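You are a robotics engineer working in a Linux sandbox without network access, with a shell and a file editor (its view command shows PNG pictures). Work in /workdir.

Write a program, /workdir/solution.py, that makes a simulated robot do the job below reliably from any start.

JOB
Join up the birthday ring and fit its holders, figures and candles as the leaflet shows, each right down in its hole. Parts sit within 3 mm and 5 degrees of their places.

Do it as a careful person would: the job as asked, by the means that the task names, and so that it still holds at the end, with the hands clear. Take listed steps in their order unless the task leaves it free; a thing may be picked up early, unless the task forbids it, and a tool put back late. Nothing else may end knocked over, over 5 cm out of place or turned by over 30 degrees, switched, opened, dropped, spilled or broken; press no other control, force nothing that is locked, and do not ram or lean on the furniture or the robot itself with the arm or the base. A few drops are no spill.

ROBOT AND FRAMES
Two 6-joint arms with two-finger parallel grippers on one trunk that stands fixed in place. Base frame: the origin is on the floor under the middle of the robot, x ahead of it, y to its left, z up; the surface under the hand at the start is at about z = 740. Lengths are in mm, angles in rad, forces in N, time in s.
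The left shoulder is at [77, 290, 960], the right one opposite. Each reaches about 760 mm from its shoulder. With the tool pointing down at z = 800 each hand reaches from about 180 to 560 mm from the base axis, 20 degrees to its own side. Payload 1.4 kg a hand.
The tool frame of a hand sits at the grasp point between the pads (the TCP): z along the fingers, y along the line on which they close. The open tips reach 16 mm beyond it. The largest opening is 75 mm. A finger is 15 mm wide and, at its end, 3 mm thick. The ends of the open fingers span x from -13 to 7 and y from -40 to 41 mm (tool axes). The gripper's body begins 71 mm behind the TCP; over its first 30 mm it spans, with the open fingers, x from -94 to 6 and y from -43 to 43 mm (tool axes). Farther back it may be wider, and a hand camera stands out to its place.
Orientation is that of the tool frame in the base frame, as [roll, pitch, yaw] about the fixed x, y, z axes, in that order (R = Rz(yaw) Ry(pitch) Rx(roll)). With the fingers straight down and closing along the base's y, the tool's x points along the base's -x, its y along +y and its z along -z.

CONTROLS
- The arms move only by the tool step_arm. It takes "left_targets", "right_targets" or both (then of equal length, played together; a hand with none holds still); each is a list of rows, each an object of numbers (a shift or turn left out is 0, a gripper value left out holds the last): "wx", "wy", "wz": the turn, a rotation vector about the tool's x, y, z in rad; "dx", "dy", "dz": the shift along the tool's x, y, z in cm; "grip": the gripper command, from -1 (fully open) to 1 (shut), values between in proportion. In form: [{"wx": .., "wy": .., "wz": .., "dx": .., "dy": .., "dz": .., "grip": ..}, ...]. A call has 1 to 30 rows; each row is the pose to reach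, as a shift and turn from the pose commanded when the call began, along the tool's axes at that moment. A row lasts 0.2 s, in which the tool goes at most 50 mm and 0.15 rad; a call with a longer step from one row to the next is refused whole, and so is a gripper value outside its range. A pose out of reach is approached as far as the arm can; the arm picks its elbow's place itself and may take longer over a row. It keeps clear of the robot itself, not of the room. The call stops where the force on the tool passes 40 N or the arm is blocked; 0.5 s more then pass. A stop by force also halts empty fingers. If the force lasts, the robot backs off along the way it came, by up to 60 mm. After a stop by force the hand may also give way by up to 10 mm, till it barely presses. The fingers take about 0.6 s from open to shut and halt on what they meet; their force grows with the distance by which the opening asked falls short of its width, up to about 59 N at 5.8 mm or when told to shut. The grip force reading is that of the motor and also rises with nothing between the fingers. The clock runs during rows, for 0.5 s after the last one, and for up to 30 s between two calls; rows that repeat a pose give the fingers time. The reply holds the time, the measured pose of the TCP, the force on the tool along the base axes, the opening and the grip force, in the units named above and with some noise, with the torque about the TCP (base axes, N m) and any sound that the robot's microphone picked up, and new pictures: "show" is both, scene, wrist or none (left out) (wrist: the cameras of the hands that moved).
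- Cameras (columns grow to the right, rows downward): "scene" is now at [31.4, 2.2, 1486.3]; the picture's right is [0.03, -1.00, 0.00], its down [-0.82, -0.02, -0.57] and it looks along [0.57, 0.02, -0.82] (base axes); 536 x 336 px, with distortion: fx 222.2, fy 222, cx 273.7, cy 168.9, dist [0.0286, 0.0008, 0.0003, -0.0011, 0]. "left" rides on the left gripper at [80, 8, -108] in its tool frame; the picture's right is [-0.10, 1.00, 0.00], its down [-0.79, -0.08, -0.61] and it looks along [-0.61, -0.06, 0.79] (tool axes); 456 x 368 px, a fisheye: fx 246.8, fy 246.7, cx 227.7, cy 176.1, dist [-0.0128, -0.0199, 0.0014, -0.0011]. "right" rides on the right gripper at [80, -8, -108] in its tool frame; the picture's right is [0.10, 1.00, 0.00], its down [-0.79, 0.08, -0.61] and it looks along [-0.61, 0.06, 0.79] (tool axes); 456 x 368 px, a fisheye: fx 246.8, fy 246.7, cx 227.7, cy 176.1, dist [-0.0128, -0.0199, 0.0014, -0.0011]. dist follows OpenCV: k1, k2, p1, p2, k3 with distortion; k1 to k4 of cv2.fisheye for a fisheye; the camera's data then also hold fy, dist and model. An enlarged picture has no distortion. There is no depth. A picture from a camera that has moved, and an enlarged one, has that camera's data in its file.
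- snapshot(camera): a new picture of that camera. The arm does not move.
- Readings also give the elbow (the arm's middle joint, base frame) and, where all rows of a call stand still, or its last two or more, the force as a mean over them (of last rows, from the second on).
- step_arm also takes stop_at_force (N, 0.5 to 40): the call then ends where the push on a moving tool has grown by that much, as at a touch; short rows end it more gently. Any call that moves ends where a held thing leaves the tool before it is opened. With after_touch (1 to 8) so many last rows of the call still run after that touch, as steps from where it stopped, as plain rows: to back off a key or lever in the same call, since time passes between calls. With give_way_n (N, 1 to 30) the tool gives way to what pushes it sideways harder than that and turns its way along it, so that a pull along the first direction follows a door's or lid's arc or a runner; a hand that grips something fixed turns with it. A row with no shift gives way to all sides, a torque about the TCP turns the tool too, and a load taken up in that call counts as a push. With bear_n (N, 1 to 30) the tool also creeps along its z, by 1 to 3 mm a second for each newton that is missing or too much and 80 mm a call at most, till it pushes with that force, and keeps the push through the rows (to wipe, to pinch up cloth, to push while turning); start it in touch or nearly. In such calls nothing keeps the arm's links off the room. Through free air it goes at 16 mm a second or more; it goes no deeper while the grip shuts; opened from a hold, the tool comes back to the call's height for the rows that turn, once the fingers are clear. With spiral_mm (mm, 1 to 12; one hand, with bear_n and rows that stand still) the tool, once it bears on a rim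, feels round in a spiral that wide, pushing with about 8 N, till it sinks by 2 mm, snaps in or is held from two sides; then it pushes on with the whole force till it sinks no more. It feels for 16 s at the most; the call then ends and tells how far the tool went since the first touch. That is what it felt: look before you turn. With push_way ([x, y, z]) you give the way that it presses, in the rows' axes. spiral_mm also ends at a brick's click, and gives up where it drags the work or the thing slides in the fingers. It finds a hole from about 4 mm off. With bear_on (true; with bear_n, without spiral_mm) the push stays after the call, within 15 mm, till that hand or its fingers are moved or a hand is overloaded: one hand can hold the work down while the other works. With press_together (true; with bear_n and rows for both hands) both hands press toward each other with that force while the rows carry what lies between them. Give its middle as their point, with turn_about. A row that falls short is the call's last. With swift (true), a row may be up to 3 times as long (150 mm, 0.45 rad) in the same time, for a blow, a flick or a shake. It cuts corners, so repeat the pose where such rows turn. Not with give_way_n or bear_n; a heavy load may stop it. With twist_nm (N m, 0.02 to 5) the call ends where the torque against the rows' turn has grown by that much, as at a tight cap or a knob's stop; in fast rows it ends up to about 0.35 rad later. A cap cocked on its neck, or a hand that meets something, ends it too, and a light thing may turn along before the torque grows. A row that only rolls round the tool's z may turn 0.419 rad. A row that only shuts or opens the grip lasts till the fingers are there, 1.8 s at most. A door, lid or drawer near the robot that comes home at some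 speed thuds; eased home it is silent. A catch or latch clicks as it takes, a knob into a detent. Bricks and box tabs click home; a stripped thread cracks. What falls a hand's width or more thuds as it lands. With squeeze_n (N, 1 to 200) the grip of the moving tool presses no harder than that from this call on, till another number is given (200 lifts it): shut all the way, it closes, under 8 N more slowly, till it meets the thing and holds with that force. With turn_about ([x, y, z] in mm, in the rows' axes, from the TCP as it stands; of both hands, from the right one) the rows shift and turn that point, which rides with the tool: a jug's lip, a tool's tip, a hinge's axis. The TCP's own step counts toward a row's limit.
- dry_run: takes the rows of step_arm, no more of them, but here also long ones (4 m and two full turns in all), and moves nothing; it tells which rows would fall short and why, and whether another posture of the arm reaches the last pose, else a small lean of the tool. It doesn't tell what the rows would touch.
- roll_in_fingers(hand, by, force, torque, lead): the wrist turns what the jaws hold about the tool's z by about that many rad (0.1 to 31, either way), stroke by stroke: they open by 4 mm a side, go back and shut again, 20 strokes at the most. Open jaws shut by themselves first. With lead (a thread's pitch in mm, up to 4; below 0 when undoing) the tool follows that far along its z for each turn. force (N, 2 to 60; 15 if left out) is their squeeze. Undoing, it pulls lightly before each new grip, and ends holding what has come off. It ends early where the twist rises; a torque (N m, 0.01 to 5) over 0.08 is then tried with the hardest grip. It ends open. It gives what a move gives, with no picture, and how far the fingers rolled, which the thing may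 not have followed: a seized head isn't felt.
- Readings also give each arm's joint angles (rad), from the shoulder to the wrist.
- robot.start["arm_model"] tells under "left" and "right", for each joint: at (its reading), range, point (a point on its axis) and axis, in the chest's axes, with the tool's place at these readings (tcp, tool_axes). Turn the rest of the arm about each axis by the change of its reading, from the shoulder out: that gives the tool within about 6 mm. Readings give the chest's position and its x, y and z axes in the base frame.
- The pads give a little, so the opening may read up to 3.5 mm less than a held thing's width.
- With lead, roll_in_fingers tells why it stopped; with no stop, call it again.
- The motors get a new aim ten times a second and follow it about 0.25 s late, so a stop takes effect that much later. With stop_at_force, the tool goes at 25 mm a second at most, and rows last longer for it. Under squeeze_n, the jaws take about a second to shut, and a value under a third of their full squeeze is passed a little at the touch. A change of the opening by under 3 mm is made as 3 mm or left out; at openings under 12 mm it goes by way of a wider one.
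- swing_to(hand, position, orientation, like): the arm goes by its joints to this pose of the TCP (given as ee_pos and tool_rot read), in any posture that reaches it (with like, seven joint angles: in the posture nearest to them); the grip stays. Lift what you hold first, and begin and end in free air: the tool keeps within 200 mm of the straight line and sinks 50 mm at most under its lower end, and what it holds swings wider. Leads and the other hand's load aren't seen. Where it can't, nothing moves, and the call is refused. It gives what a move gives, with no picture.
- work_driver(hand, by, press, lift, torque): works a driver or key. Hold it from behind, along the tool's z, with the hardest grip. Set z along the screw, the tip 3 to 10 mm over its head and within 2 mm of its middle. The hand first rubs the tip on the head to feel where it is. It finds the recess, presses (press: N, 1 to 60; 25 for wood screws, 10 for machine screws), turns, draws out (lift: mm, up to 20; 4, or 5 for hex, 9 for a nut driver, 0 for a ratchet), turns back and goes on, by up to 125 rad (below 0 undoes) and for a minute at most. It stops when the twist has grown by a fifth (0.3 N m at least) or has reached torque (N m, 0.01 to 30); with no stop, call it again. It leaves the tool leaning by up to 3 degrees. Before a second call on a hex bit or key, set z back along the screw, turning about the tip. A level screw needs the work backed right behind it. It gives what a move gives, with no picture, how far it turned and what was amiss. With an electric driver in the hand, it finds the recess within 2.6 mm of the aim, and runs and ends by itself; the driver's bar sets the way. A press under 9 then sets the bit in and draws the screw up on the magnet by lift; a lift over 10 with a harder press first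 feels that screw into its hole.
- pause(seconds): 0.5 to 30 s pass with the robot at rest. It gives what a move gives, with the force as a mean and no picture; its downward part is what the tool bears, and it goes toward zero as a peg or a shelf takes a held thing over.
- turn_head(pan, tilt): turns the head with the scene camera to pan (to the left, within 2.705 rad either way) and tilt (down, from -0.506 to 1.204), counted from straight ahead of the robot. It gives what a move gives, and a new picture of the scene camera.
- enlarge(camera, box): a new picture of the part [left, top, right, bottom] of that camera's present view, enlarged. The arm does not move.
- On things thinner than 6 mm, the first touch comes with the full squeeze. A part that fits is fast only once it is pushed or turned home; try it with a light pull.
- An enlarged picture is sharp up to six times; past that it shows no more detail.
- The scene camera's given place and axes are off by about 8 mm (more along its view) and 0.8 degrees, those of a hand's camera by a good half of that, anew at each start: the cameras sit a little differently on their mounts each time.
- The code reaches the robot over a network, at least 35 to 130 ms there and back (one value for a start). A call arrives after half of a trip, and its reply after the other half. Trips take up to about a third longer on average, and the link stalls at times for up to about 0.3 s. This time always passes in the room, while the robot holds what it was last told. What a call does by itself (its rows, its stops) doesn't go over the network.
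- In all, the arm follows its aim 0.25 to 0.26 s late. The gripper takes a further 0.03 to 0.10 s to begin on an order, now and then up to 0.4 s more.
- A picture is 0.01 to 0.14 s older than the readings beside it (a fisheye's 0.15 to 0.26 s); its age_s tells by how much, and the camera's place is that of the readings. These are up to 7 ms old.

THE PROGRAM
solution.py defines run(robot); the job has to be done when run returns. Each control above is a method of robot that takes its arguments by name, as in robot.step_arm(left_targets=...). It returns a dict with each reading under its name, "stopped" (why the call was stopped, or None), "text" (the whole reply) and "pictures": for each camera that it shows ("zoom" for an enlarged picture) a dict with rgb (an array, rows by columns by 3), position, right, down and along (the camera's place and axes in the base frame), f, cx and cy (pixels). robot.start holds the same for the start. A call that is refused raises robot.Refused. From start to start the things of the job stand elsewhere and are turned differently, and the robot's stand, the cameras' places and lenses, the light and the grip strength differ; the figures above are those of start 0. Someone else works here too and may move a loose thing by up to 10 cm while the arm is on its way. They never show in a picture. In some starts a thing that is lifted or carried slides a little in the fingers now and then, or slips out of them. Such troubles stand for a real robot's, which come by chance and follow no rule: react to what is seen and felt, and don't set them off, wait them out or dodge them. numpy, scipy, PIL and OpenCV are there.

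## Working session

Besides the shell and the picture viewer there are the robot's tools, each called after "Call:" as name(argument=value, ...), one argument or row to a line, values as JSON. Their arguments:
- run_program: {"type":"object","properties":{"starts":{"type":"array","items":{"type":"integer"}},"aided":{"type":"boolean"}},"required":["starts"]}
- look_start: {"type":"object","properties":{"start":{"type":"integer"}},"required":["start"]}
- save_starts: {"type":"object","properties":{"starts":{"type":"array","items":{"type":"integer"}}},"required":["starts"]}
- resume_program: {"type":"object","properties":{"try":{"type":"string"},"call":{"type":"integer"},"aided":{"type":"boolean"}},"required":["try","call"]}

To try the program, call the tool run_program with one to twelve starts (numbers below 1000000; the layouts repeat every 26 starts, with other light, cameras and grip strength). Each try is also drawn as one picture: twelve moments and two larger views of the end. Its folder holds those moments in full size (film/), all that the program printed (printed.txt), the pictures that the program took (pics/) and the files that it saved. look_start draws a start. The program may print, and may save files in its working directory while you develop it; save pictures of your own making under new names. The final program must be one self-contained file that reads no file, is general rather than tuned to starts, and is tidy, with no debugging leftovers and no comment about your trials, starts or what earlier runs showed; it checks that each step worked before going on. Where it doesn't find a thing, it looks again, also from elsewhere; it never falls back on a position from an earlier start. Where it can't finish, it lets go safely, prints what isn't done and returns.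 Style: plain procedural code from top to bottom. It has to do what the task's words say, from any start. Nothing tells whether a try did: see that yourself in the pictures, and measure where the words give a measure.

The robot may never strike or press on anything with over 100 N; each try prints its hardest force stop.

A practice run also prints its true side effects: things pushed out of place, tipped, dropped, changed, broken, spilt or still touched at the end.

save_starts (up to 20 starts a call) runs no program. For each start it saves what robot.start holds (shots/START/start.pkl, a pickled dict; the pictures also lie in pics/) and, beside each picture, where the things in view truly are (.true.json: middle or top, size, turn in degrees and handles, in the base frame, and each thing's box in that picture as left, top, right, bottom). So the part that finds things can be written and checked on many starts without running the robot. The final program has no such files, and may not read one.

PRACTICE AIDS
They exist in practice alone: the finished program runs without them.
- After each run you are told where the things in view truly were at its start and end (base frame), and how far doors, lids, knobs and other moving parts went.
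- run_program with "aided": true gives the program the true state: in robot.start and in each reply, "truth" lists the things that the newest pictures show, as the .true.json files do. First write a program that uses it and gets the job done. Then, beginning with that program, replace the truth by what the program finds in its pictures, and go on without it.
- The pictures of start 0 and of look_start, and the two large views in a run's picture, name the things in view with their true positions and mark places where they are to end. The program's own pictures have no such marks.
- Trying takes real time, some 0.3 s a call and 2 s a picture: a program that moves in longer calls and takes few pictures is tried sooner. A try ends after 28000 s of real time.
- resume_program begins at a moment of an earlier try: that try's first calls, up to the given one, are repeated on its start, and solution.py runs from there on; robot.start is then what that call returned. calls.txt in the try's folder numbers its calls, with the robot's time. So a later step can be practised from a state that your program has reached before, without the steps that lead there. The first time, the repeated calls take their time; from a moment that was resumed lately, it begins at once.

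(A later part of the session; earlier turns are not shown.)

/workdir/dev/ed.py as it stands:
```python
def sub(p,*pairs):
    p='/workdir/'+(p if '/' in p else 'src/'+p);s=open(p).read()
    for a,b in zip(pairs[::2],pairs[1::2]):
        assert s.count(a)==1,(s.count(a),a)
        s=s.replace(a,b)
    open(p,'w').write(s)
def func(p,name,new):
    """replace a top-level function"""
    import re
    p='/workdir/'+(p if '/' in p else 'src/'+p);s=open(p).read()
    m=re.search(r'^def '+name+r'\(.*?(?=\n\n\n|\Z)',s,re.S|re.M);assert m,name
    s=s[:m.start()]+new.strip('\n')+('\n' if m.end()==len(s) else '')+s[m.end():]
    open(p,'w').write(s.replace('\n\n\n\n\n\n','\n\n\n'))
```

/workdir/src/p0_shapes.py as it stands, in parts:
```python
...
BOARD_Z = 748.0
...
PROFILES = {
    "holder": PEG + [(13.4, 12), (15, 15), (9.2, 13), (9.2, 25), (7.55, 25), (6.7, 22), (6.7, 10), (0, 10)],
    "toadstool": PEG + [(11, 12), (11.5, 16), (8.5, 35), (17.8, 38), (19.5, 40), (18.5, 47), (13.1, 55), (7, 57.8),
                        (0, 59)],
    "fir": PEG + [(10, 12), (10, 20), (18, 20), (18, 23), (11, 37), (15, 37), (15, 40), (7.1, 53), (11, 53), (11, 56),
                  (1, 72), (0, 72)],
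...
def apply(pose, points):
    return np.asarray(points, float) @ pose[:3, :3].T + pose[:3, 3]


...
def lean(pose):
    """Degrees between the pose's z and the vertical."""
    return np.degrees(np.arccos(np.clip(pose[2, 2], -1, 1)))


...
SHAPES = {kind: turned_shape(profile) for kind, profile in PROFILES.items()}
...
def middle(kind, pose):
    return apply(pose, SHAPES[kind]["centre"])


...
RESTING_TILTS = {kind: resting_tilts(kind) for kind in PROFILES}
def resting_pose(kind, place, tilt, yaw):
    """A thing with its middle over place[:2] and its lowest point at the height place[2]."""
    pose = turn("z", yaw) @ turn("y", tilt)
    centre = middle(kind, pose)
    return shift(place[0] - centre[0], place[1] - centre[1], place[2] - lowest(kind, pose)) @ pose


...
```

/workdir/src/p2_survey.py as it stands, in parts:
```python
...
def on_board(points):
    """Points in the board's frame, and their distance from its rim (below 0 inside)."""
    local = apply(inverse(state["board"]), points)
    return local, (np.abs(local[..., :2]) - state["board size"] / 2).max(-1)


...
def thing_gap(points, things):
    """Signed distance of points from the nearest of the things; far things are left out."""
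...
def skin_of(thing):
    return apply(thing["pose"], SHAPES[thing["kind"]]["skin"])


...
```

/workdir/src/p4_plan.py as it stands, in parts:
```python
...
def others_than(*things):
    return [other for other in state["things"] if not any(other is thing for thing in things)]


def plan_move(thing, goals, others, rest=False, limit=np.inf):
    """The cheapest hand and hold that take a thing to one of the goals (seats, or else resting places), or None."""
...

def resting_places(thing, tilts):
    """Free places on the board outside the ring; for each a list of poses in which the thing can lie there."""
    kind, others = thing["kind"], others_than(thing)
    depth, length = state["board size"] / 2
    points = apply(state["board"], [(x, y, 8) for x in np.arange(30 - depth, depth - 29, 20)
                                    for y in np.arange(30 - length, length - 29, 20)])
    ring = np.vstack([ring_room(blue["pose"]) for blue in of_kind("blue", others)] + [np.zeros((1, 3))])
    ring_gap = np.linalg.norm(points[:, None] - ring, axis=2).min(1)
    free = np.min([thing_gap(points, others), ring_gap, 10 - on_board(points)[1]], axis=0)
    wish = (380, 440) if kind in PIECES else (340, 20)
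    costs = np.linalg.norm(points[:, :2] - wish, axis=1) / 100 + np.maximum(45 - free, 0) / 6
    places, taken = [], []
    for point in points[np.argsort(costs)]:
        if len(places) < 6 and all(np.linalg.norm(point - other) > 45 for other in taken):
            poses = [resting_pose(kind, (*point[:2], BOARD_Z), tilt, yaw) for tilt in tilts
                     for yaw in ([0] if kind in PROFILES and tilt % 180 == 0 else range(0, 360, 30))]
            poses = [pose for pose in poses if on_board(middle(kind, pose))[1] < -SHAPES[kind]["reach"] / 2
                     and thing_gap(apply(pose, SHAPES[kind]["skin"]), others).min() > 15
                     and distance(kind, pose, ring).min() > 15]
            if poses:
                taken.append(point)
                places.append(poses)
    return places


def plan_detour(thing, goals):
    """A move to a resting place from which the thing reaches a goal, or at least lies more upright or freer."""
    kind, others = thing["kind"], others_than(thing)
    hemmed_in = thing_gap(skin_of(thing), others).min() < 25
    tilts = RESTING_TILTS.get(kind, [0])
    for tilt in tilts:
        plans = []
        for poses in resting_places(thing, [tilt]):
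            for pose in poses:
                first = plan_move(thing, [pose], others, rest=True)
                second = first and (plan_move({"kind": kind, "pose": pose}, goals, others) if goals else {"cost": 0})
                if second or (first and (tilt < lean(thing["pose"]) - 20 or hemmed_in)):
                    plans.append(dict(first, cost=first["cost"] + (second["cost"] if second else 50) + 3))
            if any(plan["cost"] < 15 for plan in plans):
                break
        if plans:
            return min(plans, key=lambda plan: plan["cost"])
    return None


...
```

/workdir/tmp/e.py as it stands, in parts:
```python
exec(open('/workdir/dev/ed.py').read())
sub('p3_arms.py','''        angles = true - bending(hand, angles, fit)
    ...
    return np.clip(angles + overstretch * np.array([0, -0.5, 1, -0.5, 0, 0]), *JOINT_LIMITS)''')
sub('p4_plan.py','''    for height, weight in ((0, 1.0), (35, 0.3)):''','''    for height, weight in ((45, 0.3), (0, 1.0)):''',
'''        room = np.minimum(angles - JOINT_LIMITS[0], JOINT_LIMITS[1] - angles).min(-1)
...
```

```bash
cd /workdir && cat tmp/pl2.py; cat dev/trace.py; cat dev/ed.py; cat tmp/mk2.sh; wc -l dev/mock.py
```

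```text
# pl2.py kind n [seed]: planner on dropped parts
exec(open('/workdir/dev/mod.py').read())
import collections
kind=sys.argv[1];rng=np.random.default_rng(int(sys.argv[3]) if len(sys.argv)>3 else 0);res=collections.Counter();t0=time.time()
ORDER=[*PIECES,'holder','toadstool','fir','pear','candle']
for h in SIDES: state[h]=dict(fit=USUAL_FIT,drift=np.eye(4))
def wground(P): return np.where(on_board(P)[1]<0,BOARD_Z,TABLE_Z)
def scene(L):
    W=pickle.load(open(f'/workdir/tmp/mos/{L}.world','rb'));state.update({k:W[k] for k in('board','board size','leaflet')},things=[dict(kind=t['kind'],pose=t['pose'].copy()) for t in W['things']],held=None);state['busy hand']='left'
    b=of_kind('blue')[0];b['pose']=laid_flat('blue',b['pose'])
    for k in ORDER[1:ORDER.index(kind)]:
        for t,S in zip(of_kind(k),seats(k)): t['pose']=S.copy()
    for k in ORDER[1:ORDER.index(kind)]: assert sum(map(is_done,of_kind(k)))==COUNTS[k],(L,k)
    T=of_kind(kind);n=rng.integers(len(T))
    for t,S in list(zip(T,open_seats(kind)))[:n]: t['pose']=S
    t=T[n];a=middle(kind,t['pose']);b=middle(kind,open_seats(kind)[0])
    for i in range(300):
        p=(a+(b-a)*rng.uniform())[:2]+rng.normal(size=2)*35
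        P=resting_pose(kind,(*p,0),rng.choice(RESTING_TILTS[kind][1:] if kind in PROFILES else [0]),rng.uniform(0,360));s=apply(P,SHAPES[kind]['skin']);P=raised(P,(wground(s)-s[:,2]).max())
        if thing_gap(apply(P,SHAPES[kind]['skin']),others_than(t)).min()>0 and on_board(P[:3,3])[0][0]<150: break
    t['pose']=P
    for o,S in zip(T[n+1:],open_seats(kind)[1:]): o['pose']=S
    return t
for i in range(int(sys.argv[2])):
    L=rng.choice([0,1,2,3,4,5,6,7,8,9,10,12,13,14]);t=scene(L);P=t['pose'];steps=[]
    for j in range(7):
        p=plan_step(kind)
        if p is None: steps.append('NONE');break
        if 'stroke' in p:
            steps.append('RAKE%s%d(%.0f,h%.0f)'%(p['hand'][0],tilt_of(p['tool']),p['cost'],apply(p['tool'],(0,0,15.7))[2]-lowest(kind,p['thing']['pose'])));p['thing']['pose']=shift(*STROKE*unit(p['stroke']))@p['thing']['pose'];continue
        steps.append('%s%d>%d(%.0f)'%(p['hand'][0],tilt_of(p['tool']),tilt_of(p['goal']@p['hold']['grip']),p['cost']));p['thing']['pose']=p['goal'];state['busy hand']=p['hand']
        if not p['rest']: break
    res[len(steps) if steps[-1]!='NONE' else 'none']+=1
    if steps[-1]=='NONE' or len(steps)>3 or 'RAKE' in steps[0] or len(sys.argv)>4:
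        s=apply(P,SHAPES[kind]['skin']);o=min(others_than(t),key=lambda o:thing_gap(s,[o]).min())
        print(L,middle(kind,P).round(),'lean %.0f dir %.0f'%(lean(P),bearing(P[:3,2])),'near',o['kind'],'%.0f'%thing_gap(s,[o]).min(),' '.join(steps),flush=True)
print(kind,RESTING_TILTS.get(kind),dict(res),'%.0fs'%(time.time()-t0))


# ================= development trace (never part of the final program)
import pickle, time, traceback
np.set_printoptions(precision=2, suppress=True, linewidth=200)
T0 = time.time(); CAP = 1550
TR = {"n": 0, "log": [], "out": open("trace.txt", "w"), "truth": None}
def tprint(*a):
    print("%6.1f" % state["reply"]["t"], *a, *([f"[real {time.time() - T0:.0f} cpu {time.process_time():.0f}]"] if str(a[0])[:4] in ("PICK", "SURV", "PLAC") else []), file=TR["out"], flush=True)
def _wrap(name, after=None, before=None):
    fn = globals()[name]
    def w(*a, **k):
        b = before(*a, **k) if before else None
        r = fn(*a, **k)
        if after: after(r, b, *a, **k)
        return r
    globals()[name] = w
def _called(r, b, name, **k):
    TR["n"] += 1
    if state["reply"]["t"] > CAP: raise KeyboardInterrupt("cap")
    if r.get("truth"): TR["truth"] = r["truth"]
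    TR["log"].append((TR["n"], name, {q: v for q, v in k.items() if not q.endswith("targets")}, {q: v for q, v in r.items() if q not in ("pictures", "text")}))
    if r.get("stopped"): tprint("STOPPED", name, r["stopped"])
    if "ound" in r.get("text", ""): tprint("SOUND", [l for l in r["text"].split("\n") if "ound" in l])
_wrap("call", _called)
def _slim(t): return {k: (v.copy() if hasattr(v, "copy") else v) for k, v in t.items() if k in ("kind", "pose", "error", "in hand")}
def _save_view(tag, view):
    v = {k: x for k, x in view.items() if k not in ("maps", "hsv", "image")}
    v["jpg"] = cv2.imencode(".jpg", np.clip(view["image"], 0, 255).astype(np.uint8), [1, 96])[1]
    v.update(things=[_slim(t) for t in state["things"]], n=TR["n"], tag=tag, truth=TR["truth"], world={k: state.get(k) for k in ("board", "board size", "leaflet")})
    TR.setdefault("views", []).append(v); return v
def _hv(r, b, hand, *a): r["rec"] = _save_view(hand, r); r["rec"]["fits"] = []; r["rec"]["arm"] = {k: np.copy(x) for k, x in state[hand].items() if k != "lens"}
_wrap("hand_view", _hv)
def _measured(r, b, view, kind, prior, cov, others=(), reach=10.0):
    if "rec" in view:
        view["rec"]["fits"].append(dict(kind=kind, prior=prior, cov=cov, reach=reach, pose=r[0], found=r[2], info=r[1], cam=view["pose"], gripper=view["gripper"], others=[_slim(t) for t in others]))
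        d = between(prior, r[0]); sd = np.sqrt(np.diag(np.linalg.inv(r[1] + np.linalg.inv(cov))))
        tprint(f"   #{TR['n']} see {kind} f={view['f']:.0f} found {r[2]:.2f} d", np.r_[np.degrees(d[:3]), d[3:]].round(1), "sd", np.r_[np.degrees(sd[:3]), sd[3:]].round(1))
_wrap("measure", _measured)
_wrap("head_view", lambda r, b: TR.update(head=r))
def _surveyed(r, b):
    _save_view("head", TR["head"]); tprint("SURVEY", len(state["things"]), "missing", missing_steps(), " ".join("%s(%d,%d,%d/%d)" % (t["kind"][:3], *t["pose"][:3, 3].round(), lean(t["pose"])) for t in state["things"] if not is_done(t) and t["kind"] not in RACKS)); _dump()
_wrap("survey", _surveyed)
_wrap("seek", lambda r, b, hand, point, kind: tprint("SEEK", hand, kind, point.round(), r, (state["things"][-1]["pose"][:3, 3].round(), int(lean(state["things"][-1]["pose"]))) if r else ""))
_wrap("fit_mount", lambda r, b, hand, view: tprint("mount", hand, "%.2f" % state[hand]["mount found"], (between(state[hand]["given mount"], state[hand]["mount"]) * (57.3, 57.3, 57.3, 1, 1, 1)).round(2)))
_wrap("calibrate", lambda r, b, hand: tprint("CAL", hand, state[hand]["fit"]))
def _tl(T): return int(np.degrees(np.arctan2(-T[2, 0], -T[2, 2])))
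_wrap("pick", lambda r, b, p: tprint("  picked" if state["held"] is not None else "  NOT PICKED", opening_of(p["hand"])), lambda p: tprint(f"PICK #{TR['n']}", p["thing"]["kind"], p["hand"], p["thing"]["pose"][:3, 3].round(), "tilt", _tl(p["tool"]), "cost %.1f" % p["cost"], "rest" * bool(p.get("rest"))))
_wrap("place", lambda r, b, p: (tprint("  placed; done:", is_done(p["thing"]), "off", np.round(offset_from(p["thing"]["kind"], p["thing"]["pose"], min(seats(p["thing"]["kind"]) or [p["goal"]], key=lambda s: np.linalg.norm(s[:3, 3] - p["goal"][:3, 3]))), 2), "lean %.1f" % lean(p["thing"]["pose"])), _dump()), lambda p: tprint(f"PLACE #{TR['n']}", p["thing"]["kind"], p["goal"][:3, 3].round(), "tilt", _tl(p["goal"] @ p["hold"]["grip"])))
def _off(r, b, kind, pose, goal):
    if state["held"] is not None: tprint("  offset beside %.2f above %.2f" % r, joint_errors(pose, goal).ravel().round(1) if kind in PIECES else (pose[:3, 3] - goal[:3, 3]).round(1), "tilt %.1f" % lean(inverse(goal) @ pose), "chord %.2f" % chord_error((pose if kind == "orange" else of_kind("orange")[0]["pose"]), of_kind("blue")[0]["pose"]) if kind in PIECES[1:] else "")
_wrap("offset_from", _off)
_wrap("ease", lambda r, b, hand, tool, *a: tprint("  ease", (tool[:3, 3] - b[:3, 3]).round(1), "err", (true_tool(hand)[:3, 3] - tool[:3, 3]).round(1), "F", state["reply"][hand + "_contact_force"]), lambda hand, *a: true_tool(hand))
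_wrap("travel", lambda r, b, hand, tool: tprint("  travel to", tool[:3, 3].round(), "err", (true_tool(hand)[:3, 3] - tool[:3, 3]).round(1)))
def _dump(): pickle.dump((TR["log"], TR.get("views", []), {h: {k: x for k, x in state[h].items() if k != "lens"} for h in SIDES}), open("trace.pkl", "wb"))
_print = print
def print(*a, **k):
    _print(*a, **k)
    if "file" not in k: tprint("!!", *a)
_run = run
def run(robot):
    try: _run(robot)
    except BaseException: print(traceback.format_exc()[-500:] if state["reply"]["t"] <= CAP else f"CAP {missing_steps()}")
    _dump(); _print("t", state["reply"]["t"], "calls", TR["n"])
def sub(p,*pairs):
    p='/workdir/'+(p if '/' in p else 'src/'+p);s=open(p).read()
    for a,b in zip(pairs[::2],pairs[1::2]):
        assert s.count(a)==1,(s.count(a),a)
        s=s.replace(a,b)
    open(p,'w').write(s)
def func(p,name,new):
    """replace a top-level function"""
    import re
    p='/workdir/'+(p if '/' in p else 'src/'+p);s=open(p).read()
    m=re.search(r'^def '+name+r'\(.*?(?=\n\n\n|\Z)',s,re.S|re.M);assert m,name
    s=s[:m.start()]+new.strip('\n')+('\n' if m.end()==len(s) else '')+s[m.end():]
    open(p,'w').write(s.replace('\n\n\n\n\n\n','\n\n\n'))
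#!/bin/bash
# mk2.sh TROUBLE seeds... : two processes
export OMP_NUM_THREADS=1 OPENBLAS_NUM_THREADS=1; cd /workdir; T=$1; shift
echo "$@" | tr ' ' '\n' | xargs -P2 -n1 timeout 300 python3 dev/mock.py $T 2>&1 | cut -c1-${W:-520}
152 dev/mock.py
```

```bash
cd /workdir && cat dev/mock.py; cat src/p3_arms.py
```

```text
# mock.py TROUBLE layout... : logic-level simulator (no pictures; vision = truth + noise). Traces in tmp/mock/N/
import glob,pickle,sys,os,copy,time
SRC=''.join(open(f).read() for f in sorted(glob.glob('/workdir/src/p*.py')))
MOCK=r'''
rng=np.random.default_rng(SEED);EV=[]
W=pickle.load(open(f'/workdir/tmp/mos/{LAYOUT}.world','rb'))
TT=[dict(kind=t['kind'],pose=t['pose'].copy()) for t in W['things']]
def ev(*a): EV.append(' '.join(map(str,a)));tprint('EVENT',*a)
def rnd(a,p): return nudge(np.eye(4),rng.normal(size=6)*np.r_[np.radians([a]*3),[p]*3])
def about(P,c,D): return shift(*c)@D@shift(*-c)@P
for t in TT:
    k=t['kind'];t['pose']=nudge(t['pose'],np.zeros(6))
    if k in PIECES and lean(t['pose'])<3: t['pose']=laid_flat(k,t['pose'])
    elif k in PROFILES:
        if lean(t['pose'])<10: t['pose']=shift(*t['pose'][:3,3])
        t['pose']=raised(t['pose'],LEVELS[abs(LEVELS-lowest(k,t['pose'])).argmin()]-lowest(k,t['pose']))
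def wground(P):
    l=apply(inverse(W['board']),P);return np.where((abs(l[...,:2])<W['board size']/2).all(-1),BOARD_Z,TABLE_Z)
def tseats(k): return seats(k,TT)
def drop(t,far,tilts=None):
    k=t['kind'];c=middle(k,t['pose'])
    for i in range(300):
        p=c[:2]+rng.normal(size=2)*(far+i*.3);tl=RESTING_TILTS.get(k,[0]);tl=rng.choice(tl if tilts is None else tilts)
        P=resting_pose(k,(*p,0),tl,rng.uniform(0,360) if far else bearing(t['pose'][:3,0 if k in PIECES else 2]));s=apply(P,SHAPES[k]['skin']);P=raised(P,(wground(s)-s[:,2]).max())
        if thing_gap(apply(P,SHAPES[k]['skin']),[o for o in TT if o is not t]).min()>0 and 220<p[0]<600 and -300<p[1]<680: break
    t['pose']=P
class Robot:
    class Refused(Exception): pass
    def __init__(s):
        s.t=0;s.a={};s.held=None;s.moved=False
        for h in SIDES:
            P=shift(310,130*SIDES[h],1000)@pointing(0,0)
            G=frame(Rotation.from_matrix([[-.1*SIDES[h],-.79,-.61],[1,-.08*SIDES[h],-.06*SIDES[h]],[0,-.61,.79]]).as_matrix(),(80,8*SIDES[h],-108))
            s.a[h]=dict(cmd=P,read=P,w=75.1,fit=USUAL_FIT+FIT_SPREAD*rng.normal(size=13)*.5,given=G,mount=G@rnd(.3,3));s.go(h,P)
        s.head=frame(Rotation.from_matrix([[.3,-.8,.53],[-.96,-.25,.16],[0,-.55,-.83]]).as_matrix(),(26,22,1490));s.headtrue=s.head@rnd(.1,3)
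        s.start=s.reply()
    def reply(s,stopped=None,**k):
        r=dict(t=s.t,stopped=stopped,text='',**k)
        for h,a in s.a.items(): r.update({h+'_ee_pos':a['read'][:3,3].tolist(),h+'_tool_rot':Rotation.from_matrix(a['read'][:3,:3]).as_euler('xyz').tolist(),h+'_width':a['w'],h+'_contact_force':0})
        return r
    def go(s,h,P):
        a=s.a[h];q=np.clip(joint_angles(h,P),*JOINT_LIMITS)+np.array([0,.25,.2,0,0,0])+rng.normal(size=6)*.07
        a['read']=joint_frames(h,q)[-1];a['true']=shift(*1.5*np.sin(q[:3]/25))@fitted_tool(h,q,a['fit'])
        if s.held and s.held[0]==h:
            _,t,G=s.held;k=t['kind'];P=a['true']@G;d=np.zeros(3);sk=apply(P,SHAPES[k]['skin']);d[2]=max(0,(wground(sk)-sk[:,2]).max())
            for S in tseats(k) if k!='blue' else []:
                b,up=offset_from0(k,P,S);dep=DEPTHS[k]
                if b<12 and up<dep:
                    t['in']=t.get('in') or b<CAPTURE.get(k,1.9)
                    d[2]=max(d[2],(0 if t['in'] else dep)-up)
                    if t['in'] and k in PROFILES and b>.7: d[:2]=(S[:2,3]-P[:2,3])*(1-.7/b)
                    break
            else: t['in']=False
            a['true']=shift(*d)@a['true'];a['read']=shift(*d)@a['read'];t['pose']=a['true']@G
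    def check(s,h):
        a=s.a[h];t=s.held[1] if s.held and s.held[0]==h else None;O=[o for o in TT if o is not t]
        pts=apply(a['true'],np.vstack([finger_skin(a['w']),BODY_SKIN]))
        if pts[:,2].min()>900 and t is None: return
        g=min((pts[:,2]-wground(pts)).min(),thing_gap(pts,O).min())
        if g<-2.5: ev('HIT gripper %.1f'%g,min(O,key=lambda o:thing_gap(pts,[o]).min())['kind'],a['true'][:3,3].round())
        if t is not None:
            g=thing_gap(skin_of(t),O).min()
            if g<-3.5: ev('HIT held %.1f'%g,t['kind'],t['pose'][:3,3].round())
        o=s.a['left' if h=='right' else 'right']
        if np.linalg.norm(o['true'][:3,3]-a['true'][:3,3])<170: ev('HANDS near')
    def grip(s,h,g):
        a=s.a[h];w=(1-g)*37.5
        if w>a['w']:
            a['w']=w
            if s.held and s.held[0]==h:
                t=s.held[1];k=t['kind'];s.held=None
                if t.get('in'):
                    S=min(tseats(k),key=lambda S:offset_from0(k,t['pose'],S)[0]);t['pose']=about(S,middle(k,S),shift(*rng.normal(size=2)*.3,0));t['in']=False
                else:
                    sk=skin_of(t);up=(sk[:,2]-wground(sk)).min();tl=min(RESTING_TILTS.get(k,[0]),key=lambda x:abs(x-lean(t['pose'])))
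                    if up>4 or abs(tl-lean(t['pose']))>12: ev('BAD RELEASE',k,'%.1f'%up,int(lean(t['pose'])));drop(t,15)
                    else: drop(t,0,[tl])
            return
        for t in TT:
            if t['kind'] in RACKS or w>5: continue
            ys=np.arange(-a['w']/2,a['w']/2,.25);G=np.array([[(x,y,z) for y in ys] for x in (-6,-3,0,3,6) for z in (15.5,13,10,6,2)])
            ins=(distance(t['kind'],t['pose'],apply(a['true'],G))<0).any(0)
            if ins.any():
                lo,hi=ys[ins].min(),ys[ins].max();a['w']=hi-lo-.7;s.held=(h,t,rnd(.2,.2)@shift(0,-(lo+hi)/2,0)@inverse(a['true'])@t['pose']);t['in']=True;return
        a['w']=w
    def step_arm(s,left_targets=None,right_targets=None,squeeze_n=None):
        h='left' if left_targets else 'right';rows=left_targets or right_targets;a=s.a[h];C=last=a['cmd'];chk=C;assert len(rows)<=30
        Ps=[C@nudge(np.eye(4),np.array([r.get(k,0) for k in('wx','wy','wz','dx','dy','dz')])*(1,1,1,10,10,10)) for r in rows]
        for P,Q in zip([C]+Ps,Ps):
            d=between(P,Q)
            if np.linalg.norm(d[:3])>.15 or np.linalg.norm(d[3:])>50: ev('REFUSED',d.round(2));raise s.Refused('step too long')
        for r,P in zip(rows,Ps):
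            s.t+=.2;a['cmd']=P;far=np.linalg.norm(P[:3,3]-chk[:3,3])>8
            if 'grip' in r: s.grip(h,r['grip']);s.t+=1;continue
            s.go(h,P)
            if far or r is rows[-1]: s.check(h);chk=P
            if far and s.held and s.held[0]==h and not s.held[1].get('in') and rng.random()<TROUBLE*.012:
                t=s.held[1]
                if rng.random()<.4:
                    s.held=None;a['w']=.3;drop(t,20);ev('slip',t['kind'],t['pose'][:3,3].round(),int(lean(t['pose'])));a['cmd']=a['read'];return s.reply('the thing left the tool')
                s.held=(h,t,shift(0,0,2)@about(s.held[2],np.array([0,0,10.]),turn('y',rng.normal()*5)));ev('slide',t['kind'])
            if far and not s.held and rng.random()<TROUBLE*.002:
                t=rng.choice([t for t in TT if t['kind'] not in RACKS+('blue',) and not is_seated(t,TT)] or [None]) if False else None
                L=[t for t in TT if t['kind'] not in (*RACKS,'blue') and not is_seated(t,TT) and np.linalg.norm(middle(t['kind'],t['pose'])-a['true'][:3,3])>150]
                if L: t=L[rng.integers(len(L))];drop(t,45,[0]);ev('moved',t['kind'])
        s.t+=.6;return s.reply()
    def pause(s,seconds): s.t+=seconds;return s.reply()
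    def swing_to(s,hand,position,orientation):
        s.a[hand]['cmd']=P=frame(Rotation.from_euler('xyz',orientation).as_matrix(),position);s.go(hand,P);return s.reply()
    def pic(s,h,f=246.8,c=(227.7,176.1)):
        P=s.a[h]['read']@s.a[h]['given'];return dict(rgb=np.zeros((456,456,3),np.uint8),f=f,cx=c[0],cy=c[1],right=P[:3,0],down=P[:3,1],along=P[:3,2],position=P[:3,3])
    def snapshot(s,camera): p=s.pic(camera);p['rgb']=p['rgb'][:368];return dict(pictures={camera:p})
    def enlarge(s,camera,box):
        b=(np.reshape(box,(2,2))-(227.7,176.1))/246.8;e=np.tan(np.clip(b,-1.3,1.3));f=456/(e[1]-e[0]).max()
        return dict(pictures=dict(zoom=s.pic(camera,f,228-f*e.mean(0))))
CAPTURE=dict(holder=2.2,candle=1.6,orange=1.4,pink=1.6)
offset_from0=offset_from;R=Robot();state['reply']=R.start
def enlarged(camera,low,high):
    p=call('enlarge',camera=camera,box=np.r_[low,high].astype(int).tolist())['pictures']['zoom']
    return dict(image=p['rgb'],f=p['f'],centre=np.array([p['cx'],p['cy']]),pose=frame(np.transpose([p['right'],p['down'],p['along']]),p['position']),true=R.a[camera]['true']@R.a[camera]['mount'],bias=rng.normal(size=3))
def head_view(): R.t+=3;return dict(image=np.zeros((1007,1802,3),np.uint8),f=1000.,centre=np.array([1008.,331]),pose=R.head,true=R.headtrue)
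def sights(view,kind):
    for t in of_kind(kind,TT):
        P=view['pose']@inverse(view['true'])@t['pose'];c=middle(kind,P);n=.25/pixels_per_mm(view,c)+.15
        if in_picture(view,project(view,apply(P,SHAPES[kind]['skin']))).mean()>(.15 if kind in PIECES else .5): yield about(P,c,rnd(n if kind in PIECES else 1.5*n,n))
def measure(view,kind,prior,cov,others=(),reach=10.):
    for P in sights(view,kind):
        if kind in PROFILES: P=spun(P,prior[:3,1])
        c=middle(kind,prior);d=middle(kind,P)-c;b=between(prior,P);ray=unit(c-view['pose'][:3,3])
        if np.linalg.norm(np.cross(d,ray))<reach+2 and abs(d@ray)<15+.8*np.sqrt(ray@cov[3:,3:]@ray) and np.linalg.norm(b[:3])<(.15 if kind in PIECES else .45):
            I=np.diag(1/np.r_[np.radians([.2]*3),[.25]*3]**2)
            if kind in PROFILES: I[:3,:3]-=np.outer(P[:3,2],P[:3,2])*I[0,0]*.999
            return nudge(prior,b),I,.9
    return prior,np.zeros((6,6)),.3
def search(view,kind,tilts,known):
    return [(.9,P) for P in sights(view,kind) if (kind in PIECES or min(abs(lean(P)-x) for x in tilts)<15) and P[2,3]<850 and ('gripper' in view or lean(P)<15 or rng.random()>.25*TROUBLE)]
def quality(view,mask,kind,pose,found,others): return found
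def tint_mask(view,kind): return None
def find_board(view): state.update({k:W[k] for k in('board','board size','leaflet')});return True
def head_correction(view,pieces): return shift(3,-2,0)@R.headtrue@inverse(R.head)
def fit_mount(hand,view): state[hand]['mount']=R.a[hand]['mount']@rnd(.05,.4);state[hand]['mount found']=.9;aim_view(hand,view)
'''
TRACE=open('/workdir/dev/trace.py').read().replace('def _dump(): pickle','def _dump(): 0 and pickle').replace('cv2.imencode(','0 and cv2.imencode(')
for L in sys.argv[2:]:
    d=f'/workdir/tmp/mock/{L}';os.makedirs(d,exist_ok=True);os.chdir(d);t0=time.time()
    g=dict(LAYOUT=int(L)%26,SEED=int(L),TROUBLE=float(sys.argv[1]),pickle=pickle)
    exec(compile(SRC,'src','exec'),g);g['cv2'].setNumThreads(1);exec(compile(MOCK,'mock','exec'),g);exec(compile(TRACE,'trace','exec'),g)
    g['CAP']=5000;out=[];g['_print']=lambda *a,**k: print(*a,**k) if 'file' in k else out.append(' '.join(map(str,a)))
    g['run'](g['R'])
    TT=g['TT'];ok=sum(g['is_seated'](t,TT) for t in TT if t['kind'] not in g['RACKS'])
    import collections
    print(L,'OK' if ok==18 else f'FAIL {ok}','%.0fs'%(time.time()-t0),'|',' / '.join(out).replace('Trying again: ','')[:900],'|',dict(collections.Counter(' '.join(e.split()[:2]) for e in g['EV'])),flush=True)


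# ---------------------------------------------------------------- the arms
# Joint angles are in degrees. An arm's "fit" holds what its readings leave out: six joint offsets,
# the sag of four joints for each N m, and the shift of the shoulder. Its "drift" is the rest of the
# error near the place where its camera last looked.

SIDES = {"left": 1, "right": -1}
JOINT_AXES = "zyyyxz"
LINKS = np.array([(20, 0, 0), (0, 0, 264), (-60, 0, 245), (0, 0, 74), (0, 0, 0), (44, 0, 166.25)])
JOINT_LIMITS = np.array([(-140, -88, 22, -87.5, -87.5, -117.5), (140, 118, 174.5, 87.5, 87.5, 117.5)])
USUAL_FIT = np.array([0, -0.8, 0, 0, 0, 0, 0.1, 0.2, 0.4, 0.6, 0, 0, 0])
FIT_SPREAD = np.array([1.5, 2.5, 2.5, 2.5, 2, 2, 0.15, 0.2, 0.7, 1.0, 10, 10, 4])
JOINT_PLAY = spread(0.3, 0.3, 1.5, 1.0)


def shoulder(hand):
    return np.array([60.0, 300.0 * SIDES[hand], 960.0])


def joint_frames(hand, angles):
    """A frame at each joint, and last the tool's."""
    poses = [shift(*shoulder(hand))]
    for axis, angle, link in zip(JOINT_AXES, angles, LINKS):
        poses.append(poses[-1] @ turn(axis, angle) @ shift(*link))
    return poses


def joint_angles(hand, tools):
    """The angles that reach one or many tool poses; out of reach, the elbow is straight."""
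    rotation = tools[..., :3, :3]
    wrist = tools[..., :3, 3] - rotation @ LINKS[5] - shoulder(hand)
    swing = np.arctan2(wrist[..., 1], wrist[..., 0])
    c, s = np.cos(swing)[..., None], np.sin(swing)[..., None]
    ahead, aside = c * rotation[..., 0, :] + s * rotation[..., 1, :], c * rotation[..., 1, :] - s * rotation[..., 0, :]
    pitch = np.arctan2(ahead[..., 2], rotation[..., 2, 2]) % (2 * np.pi)
    out = np.hypot(wrist[..., 0], wrist[..., 1]) - LINKS[0, 0] - LINKS[3, 2] * np.sin(pitch)
    up = wrist[..., 2] - LINKS[3, 2] * np.cos(pitch)
    upper, lower = LINKS[1, 2], np.linalg.norm(LINKS[2])
    cosine = np.clip((out ** 2 + up ** 2 - upper ** 2 - lower ** 2) / (2 * upper * lower), -1, 1)
    lift = np.arctan2(out, up) - np.arctan2(lower * np.sqrt(1 - cosine ** 2), upper + lower * cosine)
    elbow = np.arccos(cosine) - np.arctan2(LINKS[2, 0], LINKS[2, 2])
    return np.degrees(np.stack([swing, lift, elbow, pitch - lift - elbow, -np.arcsin(np.clip(aside[..., 2], -1, 1)),
                                np.arctan2(aside[..., 0], aside[..., 1])], -1))


def bending(hand, angles, fit):
    """How far the joints truly stand from their readings."""
    poses = joint_frames(hand, angles)
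    at = [pose[:3, 3] for pose in poses]
    masses = np.array([1.3, 1.0, 0.45, 1.0])
    centres = np.array([(at[1] + at[2]) / 2, (at[2] + at[3]) / 2, at[4], apply(poses[6], (-44, 0, -100))])
    torques = []
    for joint in range(1, 5):
        lever = masses[joint - 1:] @ (centres[joint - 1:] - at[joint]) * 9.81e-3
        axis = poses[joint][:3, "xyz".index(JOINT_AXES[joint])]
        torques.append(lever[0] * axis[1] - lever[1] * axis[0])
    return fit[:6] + np.r_[0, fit[6:10] * torques, 0]


def fitted_tool(hand, angles, fit):
    return shift(*fit[10:]) @ joint_frames(hand, angles + bending(hand, angles, fit))[-1]


def tool_at(hand, angles):
    """Where the tool truly is at these readings."""
    return state[hand]["drift"] @ fitted_tool(hand, angles, state[hand]["fit"])


def angles_for(hand, tool):
    """The readings at which the tool truly is at that pose, or as near as the joints allow."""
    fit = state[hand]["fit"]
    angles = true = joint_angles(hand, shift(*-fit[10:]) @ inverse(state[hand]["drift"]) @ tool)
    for _ in range(3):
        angles = true - bending(hand, angles, fit)
    overstretch = max(JOINT_LIMITS[0, 2] - angles[2], 0)
    return np.clip(angles + overstretch * np.array([0, -0.5, 1, -0.5, 0, 0]), *JOINT_LIMITS)


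def read_tool(hand):
    reply = state["reply"]
    return frame(Rotation.from_euler("xyz", reply[hand + "_tool_rot"]).as_matrix(), reply[hand + "_ee_pos"])


def true_tool(hand):
    return tool_at(hand, joint_angles(hand, read_tool(hand)))


def opening_of(hand):
    return state["reply"][hand + "_width"]


def pointing(heading, tilt):
    """The tool pointing down, tipped by tilt towards heading, its camera behind."""
    return turn("z", heading) @ turn("y", 180 - tilt)


def raised(pose, height):
    return shift(0, 0, height) @ pose
```

```bash
cd /workdir && cat > tmp/e1.py <<'E'
exec(open('/workdir/dev/ed.py').read())
sub('p4_plan.py',
'''    hemmed_in = thing_gap(skin_of(thing), others).min() < 25
''','''    room = thing_gap(skin_of(thing), others).min()
''',
'''                if second or (first and (tilt < lean(thing["pose"]) - 20 or hemmed_in)):
''','''                freer = room < 25 < thing_gap(apply(pose, SHAPES[kind]["skin"]), others).min()
                if second or (first and (tilt < lean(thing["pose"]) - 20 or freer)):
''')
E
python3 tmp/e1.py; export OMP_NUM_THREADS=1 OPENBLAS_NUM_THREADS=1; (timeout 550 python3 tmp/pl2.py toadstool 30 0 > tmp/o1.txt 2>&1 &) ; timeout 550 python3 tmp/pl2.py holder 40 0; cat tmp/o1.txt
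```

```text
12 [356. 177. 760.] lean 180 dir -98 near orange 22 l-14>44(61) RAKEl15(-5,h5) RAKEl15(-6,h5) RAKEl29(-6,h5) RAKEl15(-6,h5) RAKEl29(-6,h5) RAKEl15(-6,h5)
12 [345. -78. 760.] lean 180 dir -64 near figure rack 22 l-14>44(62) RAKEl15(-5,h5) RAKEl15(-6,h5) RAKEl29(-6,h5) RAKEl15(-6,h5) RAKEl29(-6,h5) RAKEl15(-6,h5)
3 [501. -51. 760.] lean 62 dir 179 near candle rack 4 RAKEr15(9,h12) RAKEr29(8,h19) RAKEl29(0,h19) l36>-24(4)
0 [296.  89. 762.] lean 120 dir -179 near pink 36 RAKEl0(-5,h5) r15>-43(13) r-31>29(3)
12 [132. 133. 752.] lean 180 dir 158 near blue 50 NONE
holder [np.float64(0.0), np.float64(61.76255446183274), np.float64(120.11373315098244), np.float64(180.0)] {1: 5, 2: 12, 3: 19, 7: 2, 4: 1, 'none': 1} 161s
```

```bash
cd /workdir && cat tmp/o1.txt; for d in runs/020_*; do echo "== $d"; grep -v "^$" $d/printed.txt | cut -c1-200 | head -12; grep -h "STOPPED\|SOUND" $d/trace.txt | cut -c1-160 | head -5; done
```

```text
== runs/020_start26
The ring is complete.
t 1145.8 calls 656
== runs/020_start27
Trying again: the orange piece is not where it was
Trying again: the holder is not where it was
Trying again: the holder is not where it was
The ring is complete.
t 1242.8 calls 722
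== runs/020_start28
== runs/020_start29
The ring is complete.
t 1063.5 calls 553
== runs/020_start30
The ring is complete.
t 1079.4 calls 596
== runs/020_start32
Trying again: there is no way to move the holder
Trying again: there is no way to move the holder
Trying again: there is no way to move the holder
Trying again: there is no way to move the holder
Trying again: there is no way to move the holder
Trying again: there is no way to move the holder
Trying again: there is no way to move the holder
Trying again: there is no way to move the holder
Trying again: there is no way to move the holder
Trying again: there is no way to move the holder
Trying again: there is no way to move the holder
Trying again: there is no way to move the holder
== runs/020_start33
The ring is complete.
t 1000.0 calls 580
== runs/020_start34
The ring is complete.
t 1012.5 calls 599
== runs/020_start37
Trying again: the candle did not go into its place
Trying again: the candle did not go into its place
Trying again: the candle did not go into its place
Trying again: the candle did not go into its place
Trying again: the candle did not stay where it was put
CAP ['candle']
t 1550.3 calls 888
== runs/020_start40
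The ring is complete.
t 1125.8 calls 628
== runs/020_start41
Trying again: the right arm was stopped: stopped in row 5 (right hand): the held thing left the tool; the commanded pose is now the measured one
Trying again: the fir slipped out of the fingers
The ring is complete.
t 1219.1 calls 616
 659.4 STOPPED step_arm stopped in row 5 (right hand): the held thing left the tool; the commanded pose is now the measured one
== runs/020_start42
The ring is complete.
t 1130.6 calls 570
```

```bash
cd /workdir && cat > tmp/e1.py <<'E'
exec(open('/workdir/dev/ed.py').read())
func('p4_plan.py','plan_detour','''
def onward_cost(kind, pose, goals, others):
    """The cost of going on from a resting place: straight to a goal, or else by lying more upright first."""
    part = {"kind": kind, "pose": pose}
    plan = plan_move(part, goals, others) if goals else {"cost": 0}
    if plan:
        return plan["cost"]
    steeper = [rest for tilt in RESTING_TILTS.get(kind, []) if tilt < lean(pose) - 20
               for rest in lying_poses(kind, middle(kind, pose), tilt)]
    plan = steeper and plan_move(part, steeper, others, rest=True)
    return 30 + plan["cost"] if plan else np.inf


def plan_detour(thing, goals):
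    """A move to a resting place from which the thing gets on, or where at least it lies more upright or freer."""
    kind, others = thing["kind"], others_than(thing)
    room = thing_gap(skin_of(thing), others).min()
    for tilt in RESTING_TILTS.get(kind, [0]):
        plans = []
        for poses in resting_places(thing, tilt):
            for pose in poses:
                first = plan_move(thing, [pose], others, rest=True)
                onward = onward_cost(kind, pose, goals, others) if first else np.inf
                freer = room < 25 < thing_gap(apply(pose, SHAPES[kind]["skin"]), others).min()
                if first and (onward < np.inf or tilt < lean(thing["pose"]) - 20 or freer):
                    plans.append(dict(first, cost=first["cost"] + min(onward, 80) + 3))
            if any(plan["cost"] < 15 for plan in plans):
                break
        if plans:
            return min(plans, key=lambda plan: plan["cost"])
    return None
''')
sub('p4_plan.py',
'''def resting_places(thing, tilts):
    """Free places on the board outside the ring; for each a list of poses in which the thing can lie there."""
''','''def lying_poses(kind, point, tilt):
    """The poses in which a part rests on the board, at a point and a tilt."""
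    yaws = [0] if kind in PROFILES and tilt % 180 == 0 else range(0, 360, 30)
    return [resting_pose(kind, (*point[:2], BOARD_Z), tilt, yaw) for yaw in yaws]


def resting_places(thing, tilt):
    """Free places on the board outside the ring; for each a list of poses in which the thing can lie there."""
''',
'''            poses = [resting_pose(kind, (*point[:2], BOARD_Z), tilt, yaw) for tilt in tilts
                     for yaw in ([0] if kind in PROFILES and tilt % 180 == 0 else range(0, 360, 30))]
            poses = [pose for pose in poses if on_board(middle(kind, pose))[1] < -SHAPES[kind]["reach"] / 2
''','''            poses = [pose for pose in lying_poses(kind, point, tilt)
                     if on_board(middle(kind, pose))[1] < -SHAPES[kind]["reach"] / 2
''')
sub('p6_job.py','resting_places(thing, [tilt])','resting_places(thing, tilt)')
E
python3 tmp/e1.py; cat tmp/o1.txt; export OMP_NUM_THREADS=1 OPENBLAS_NUM_THREADS=1; timeout 550 python3 tmp/pl2.py holder 40 0; cat tmp/o1.txt
```

```text
3 [501. -51. 760.] lean 62 dir 179 near candle rack 4 RAKEr15(9,h12) RAKEr29(8,h19) RAKEl29(0,h19) l36>-24(4)
12 [132. 133. 752.] lean 180 dir 158 near blue 50 NONE
holder [np.float64(0.0), np.float64(61.76255446183274), np.float64(120.11373315098244), np.float64(180.0)] {1: 5, 2: 12, 3: 21, 4: 1, 'none': 1} 170s
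toadstool [np.float64(0.0), np.float64(73.11320887605596), np.float64(124.01934998982647), np.float64(155.34410125591842), np.float64(170.27242144859838)] {3: 20, 2: 9, 1: 1} 336s
```

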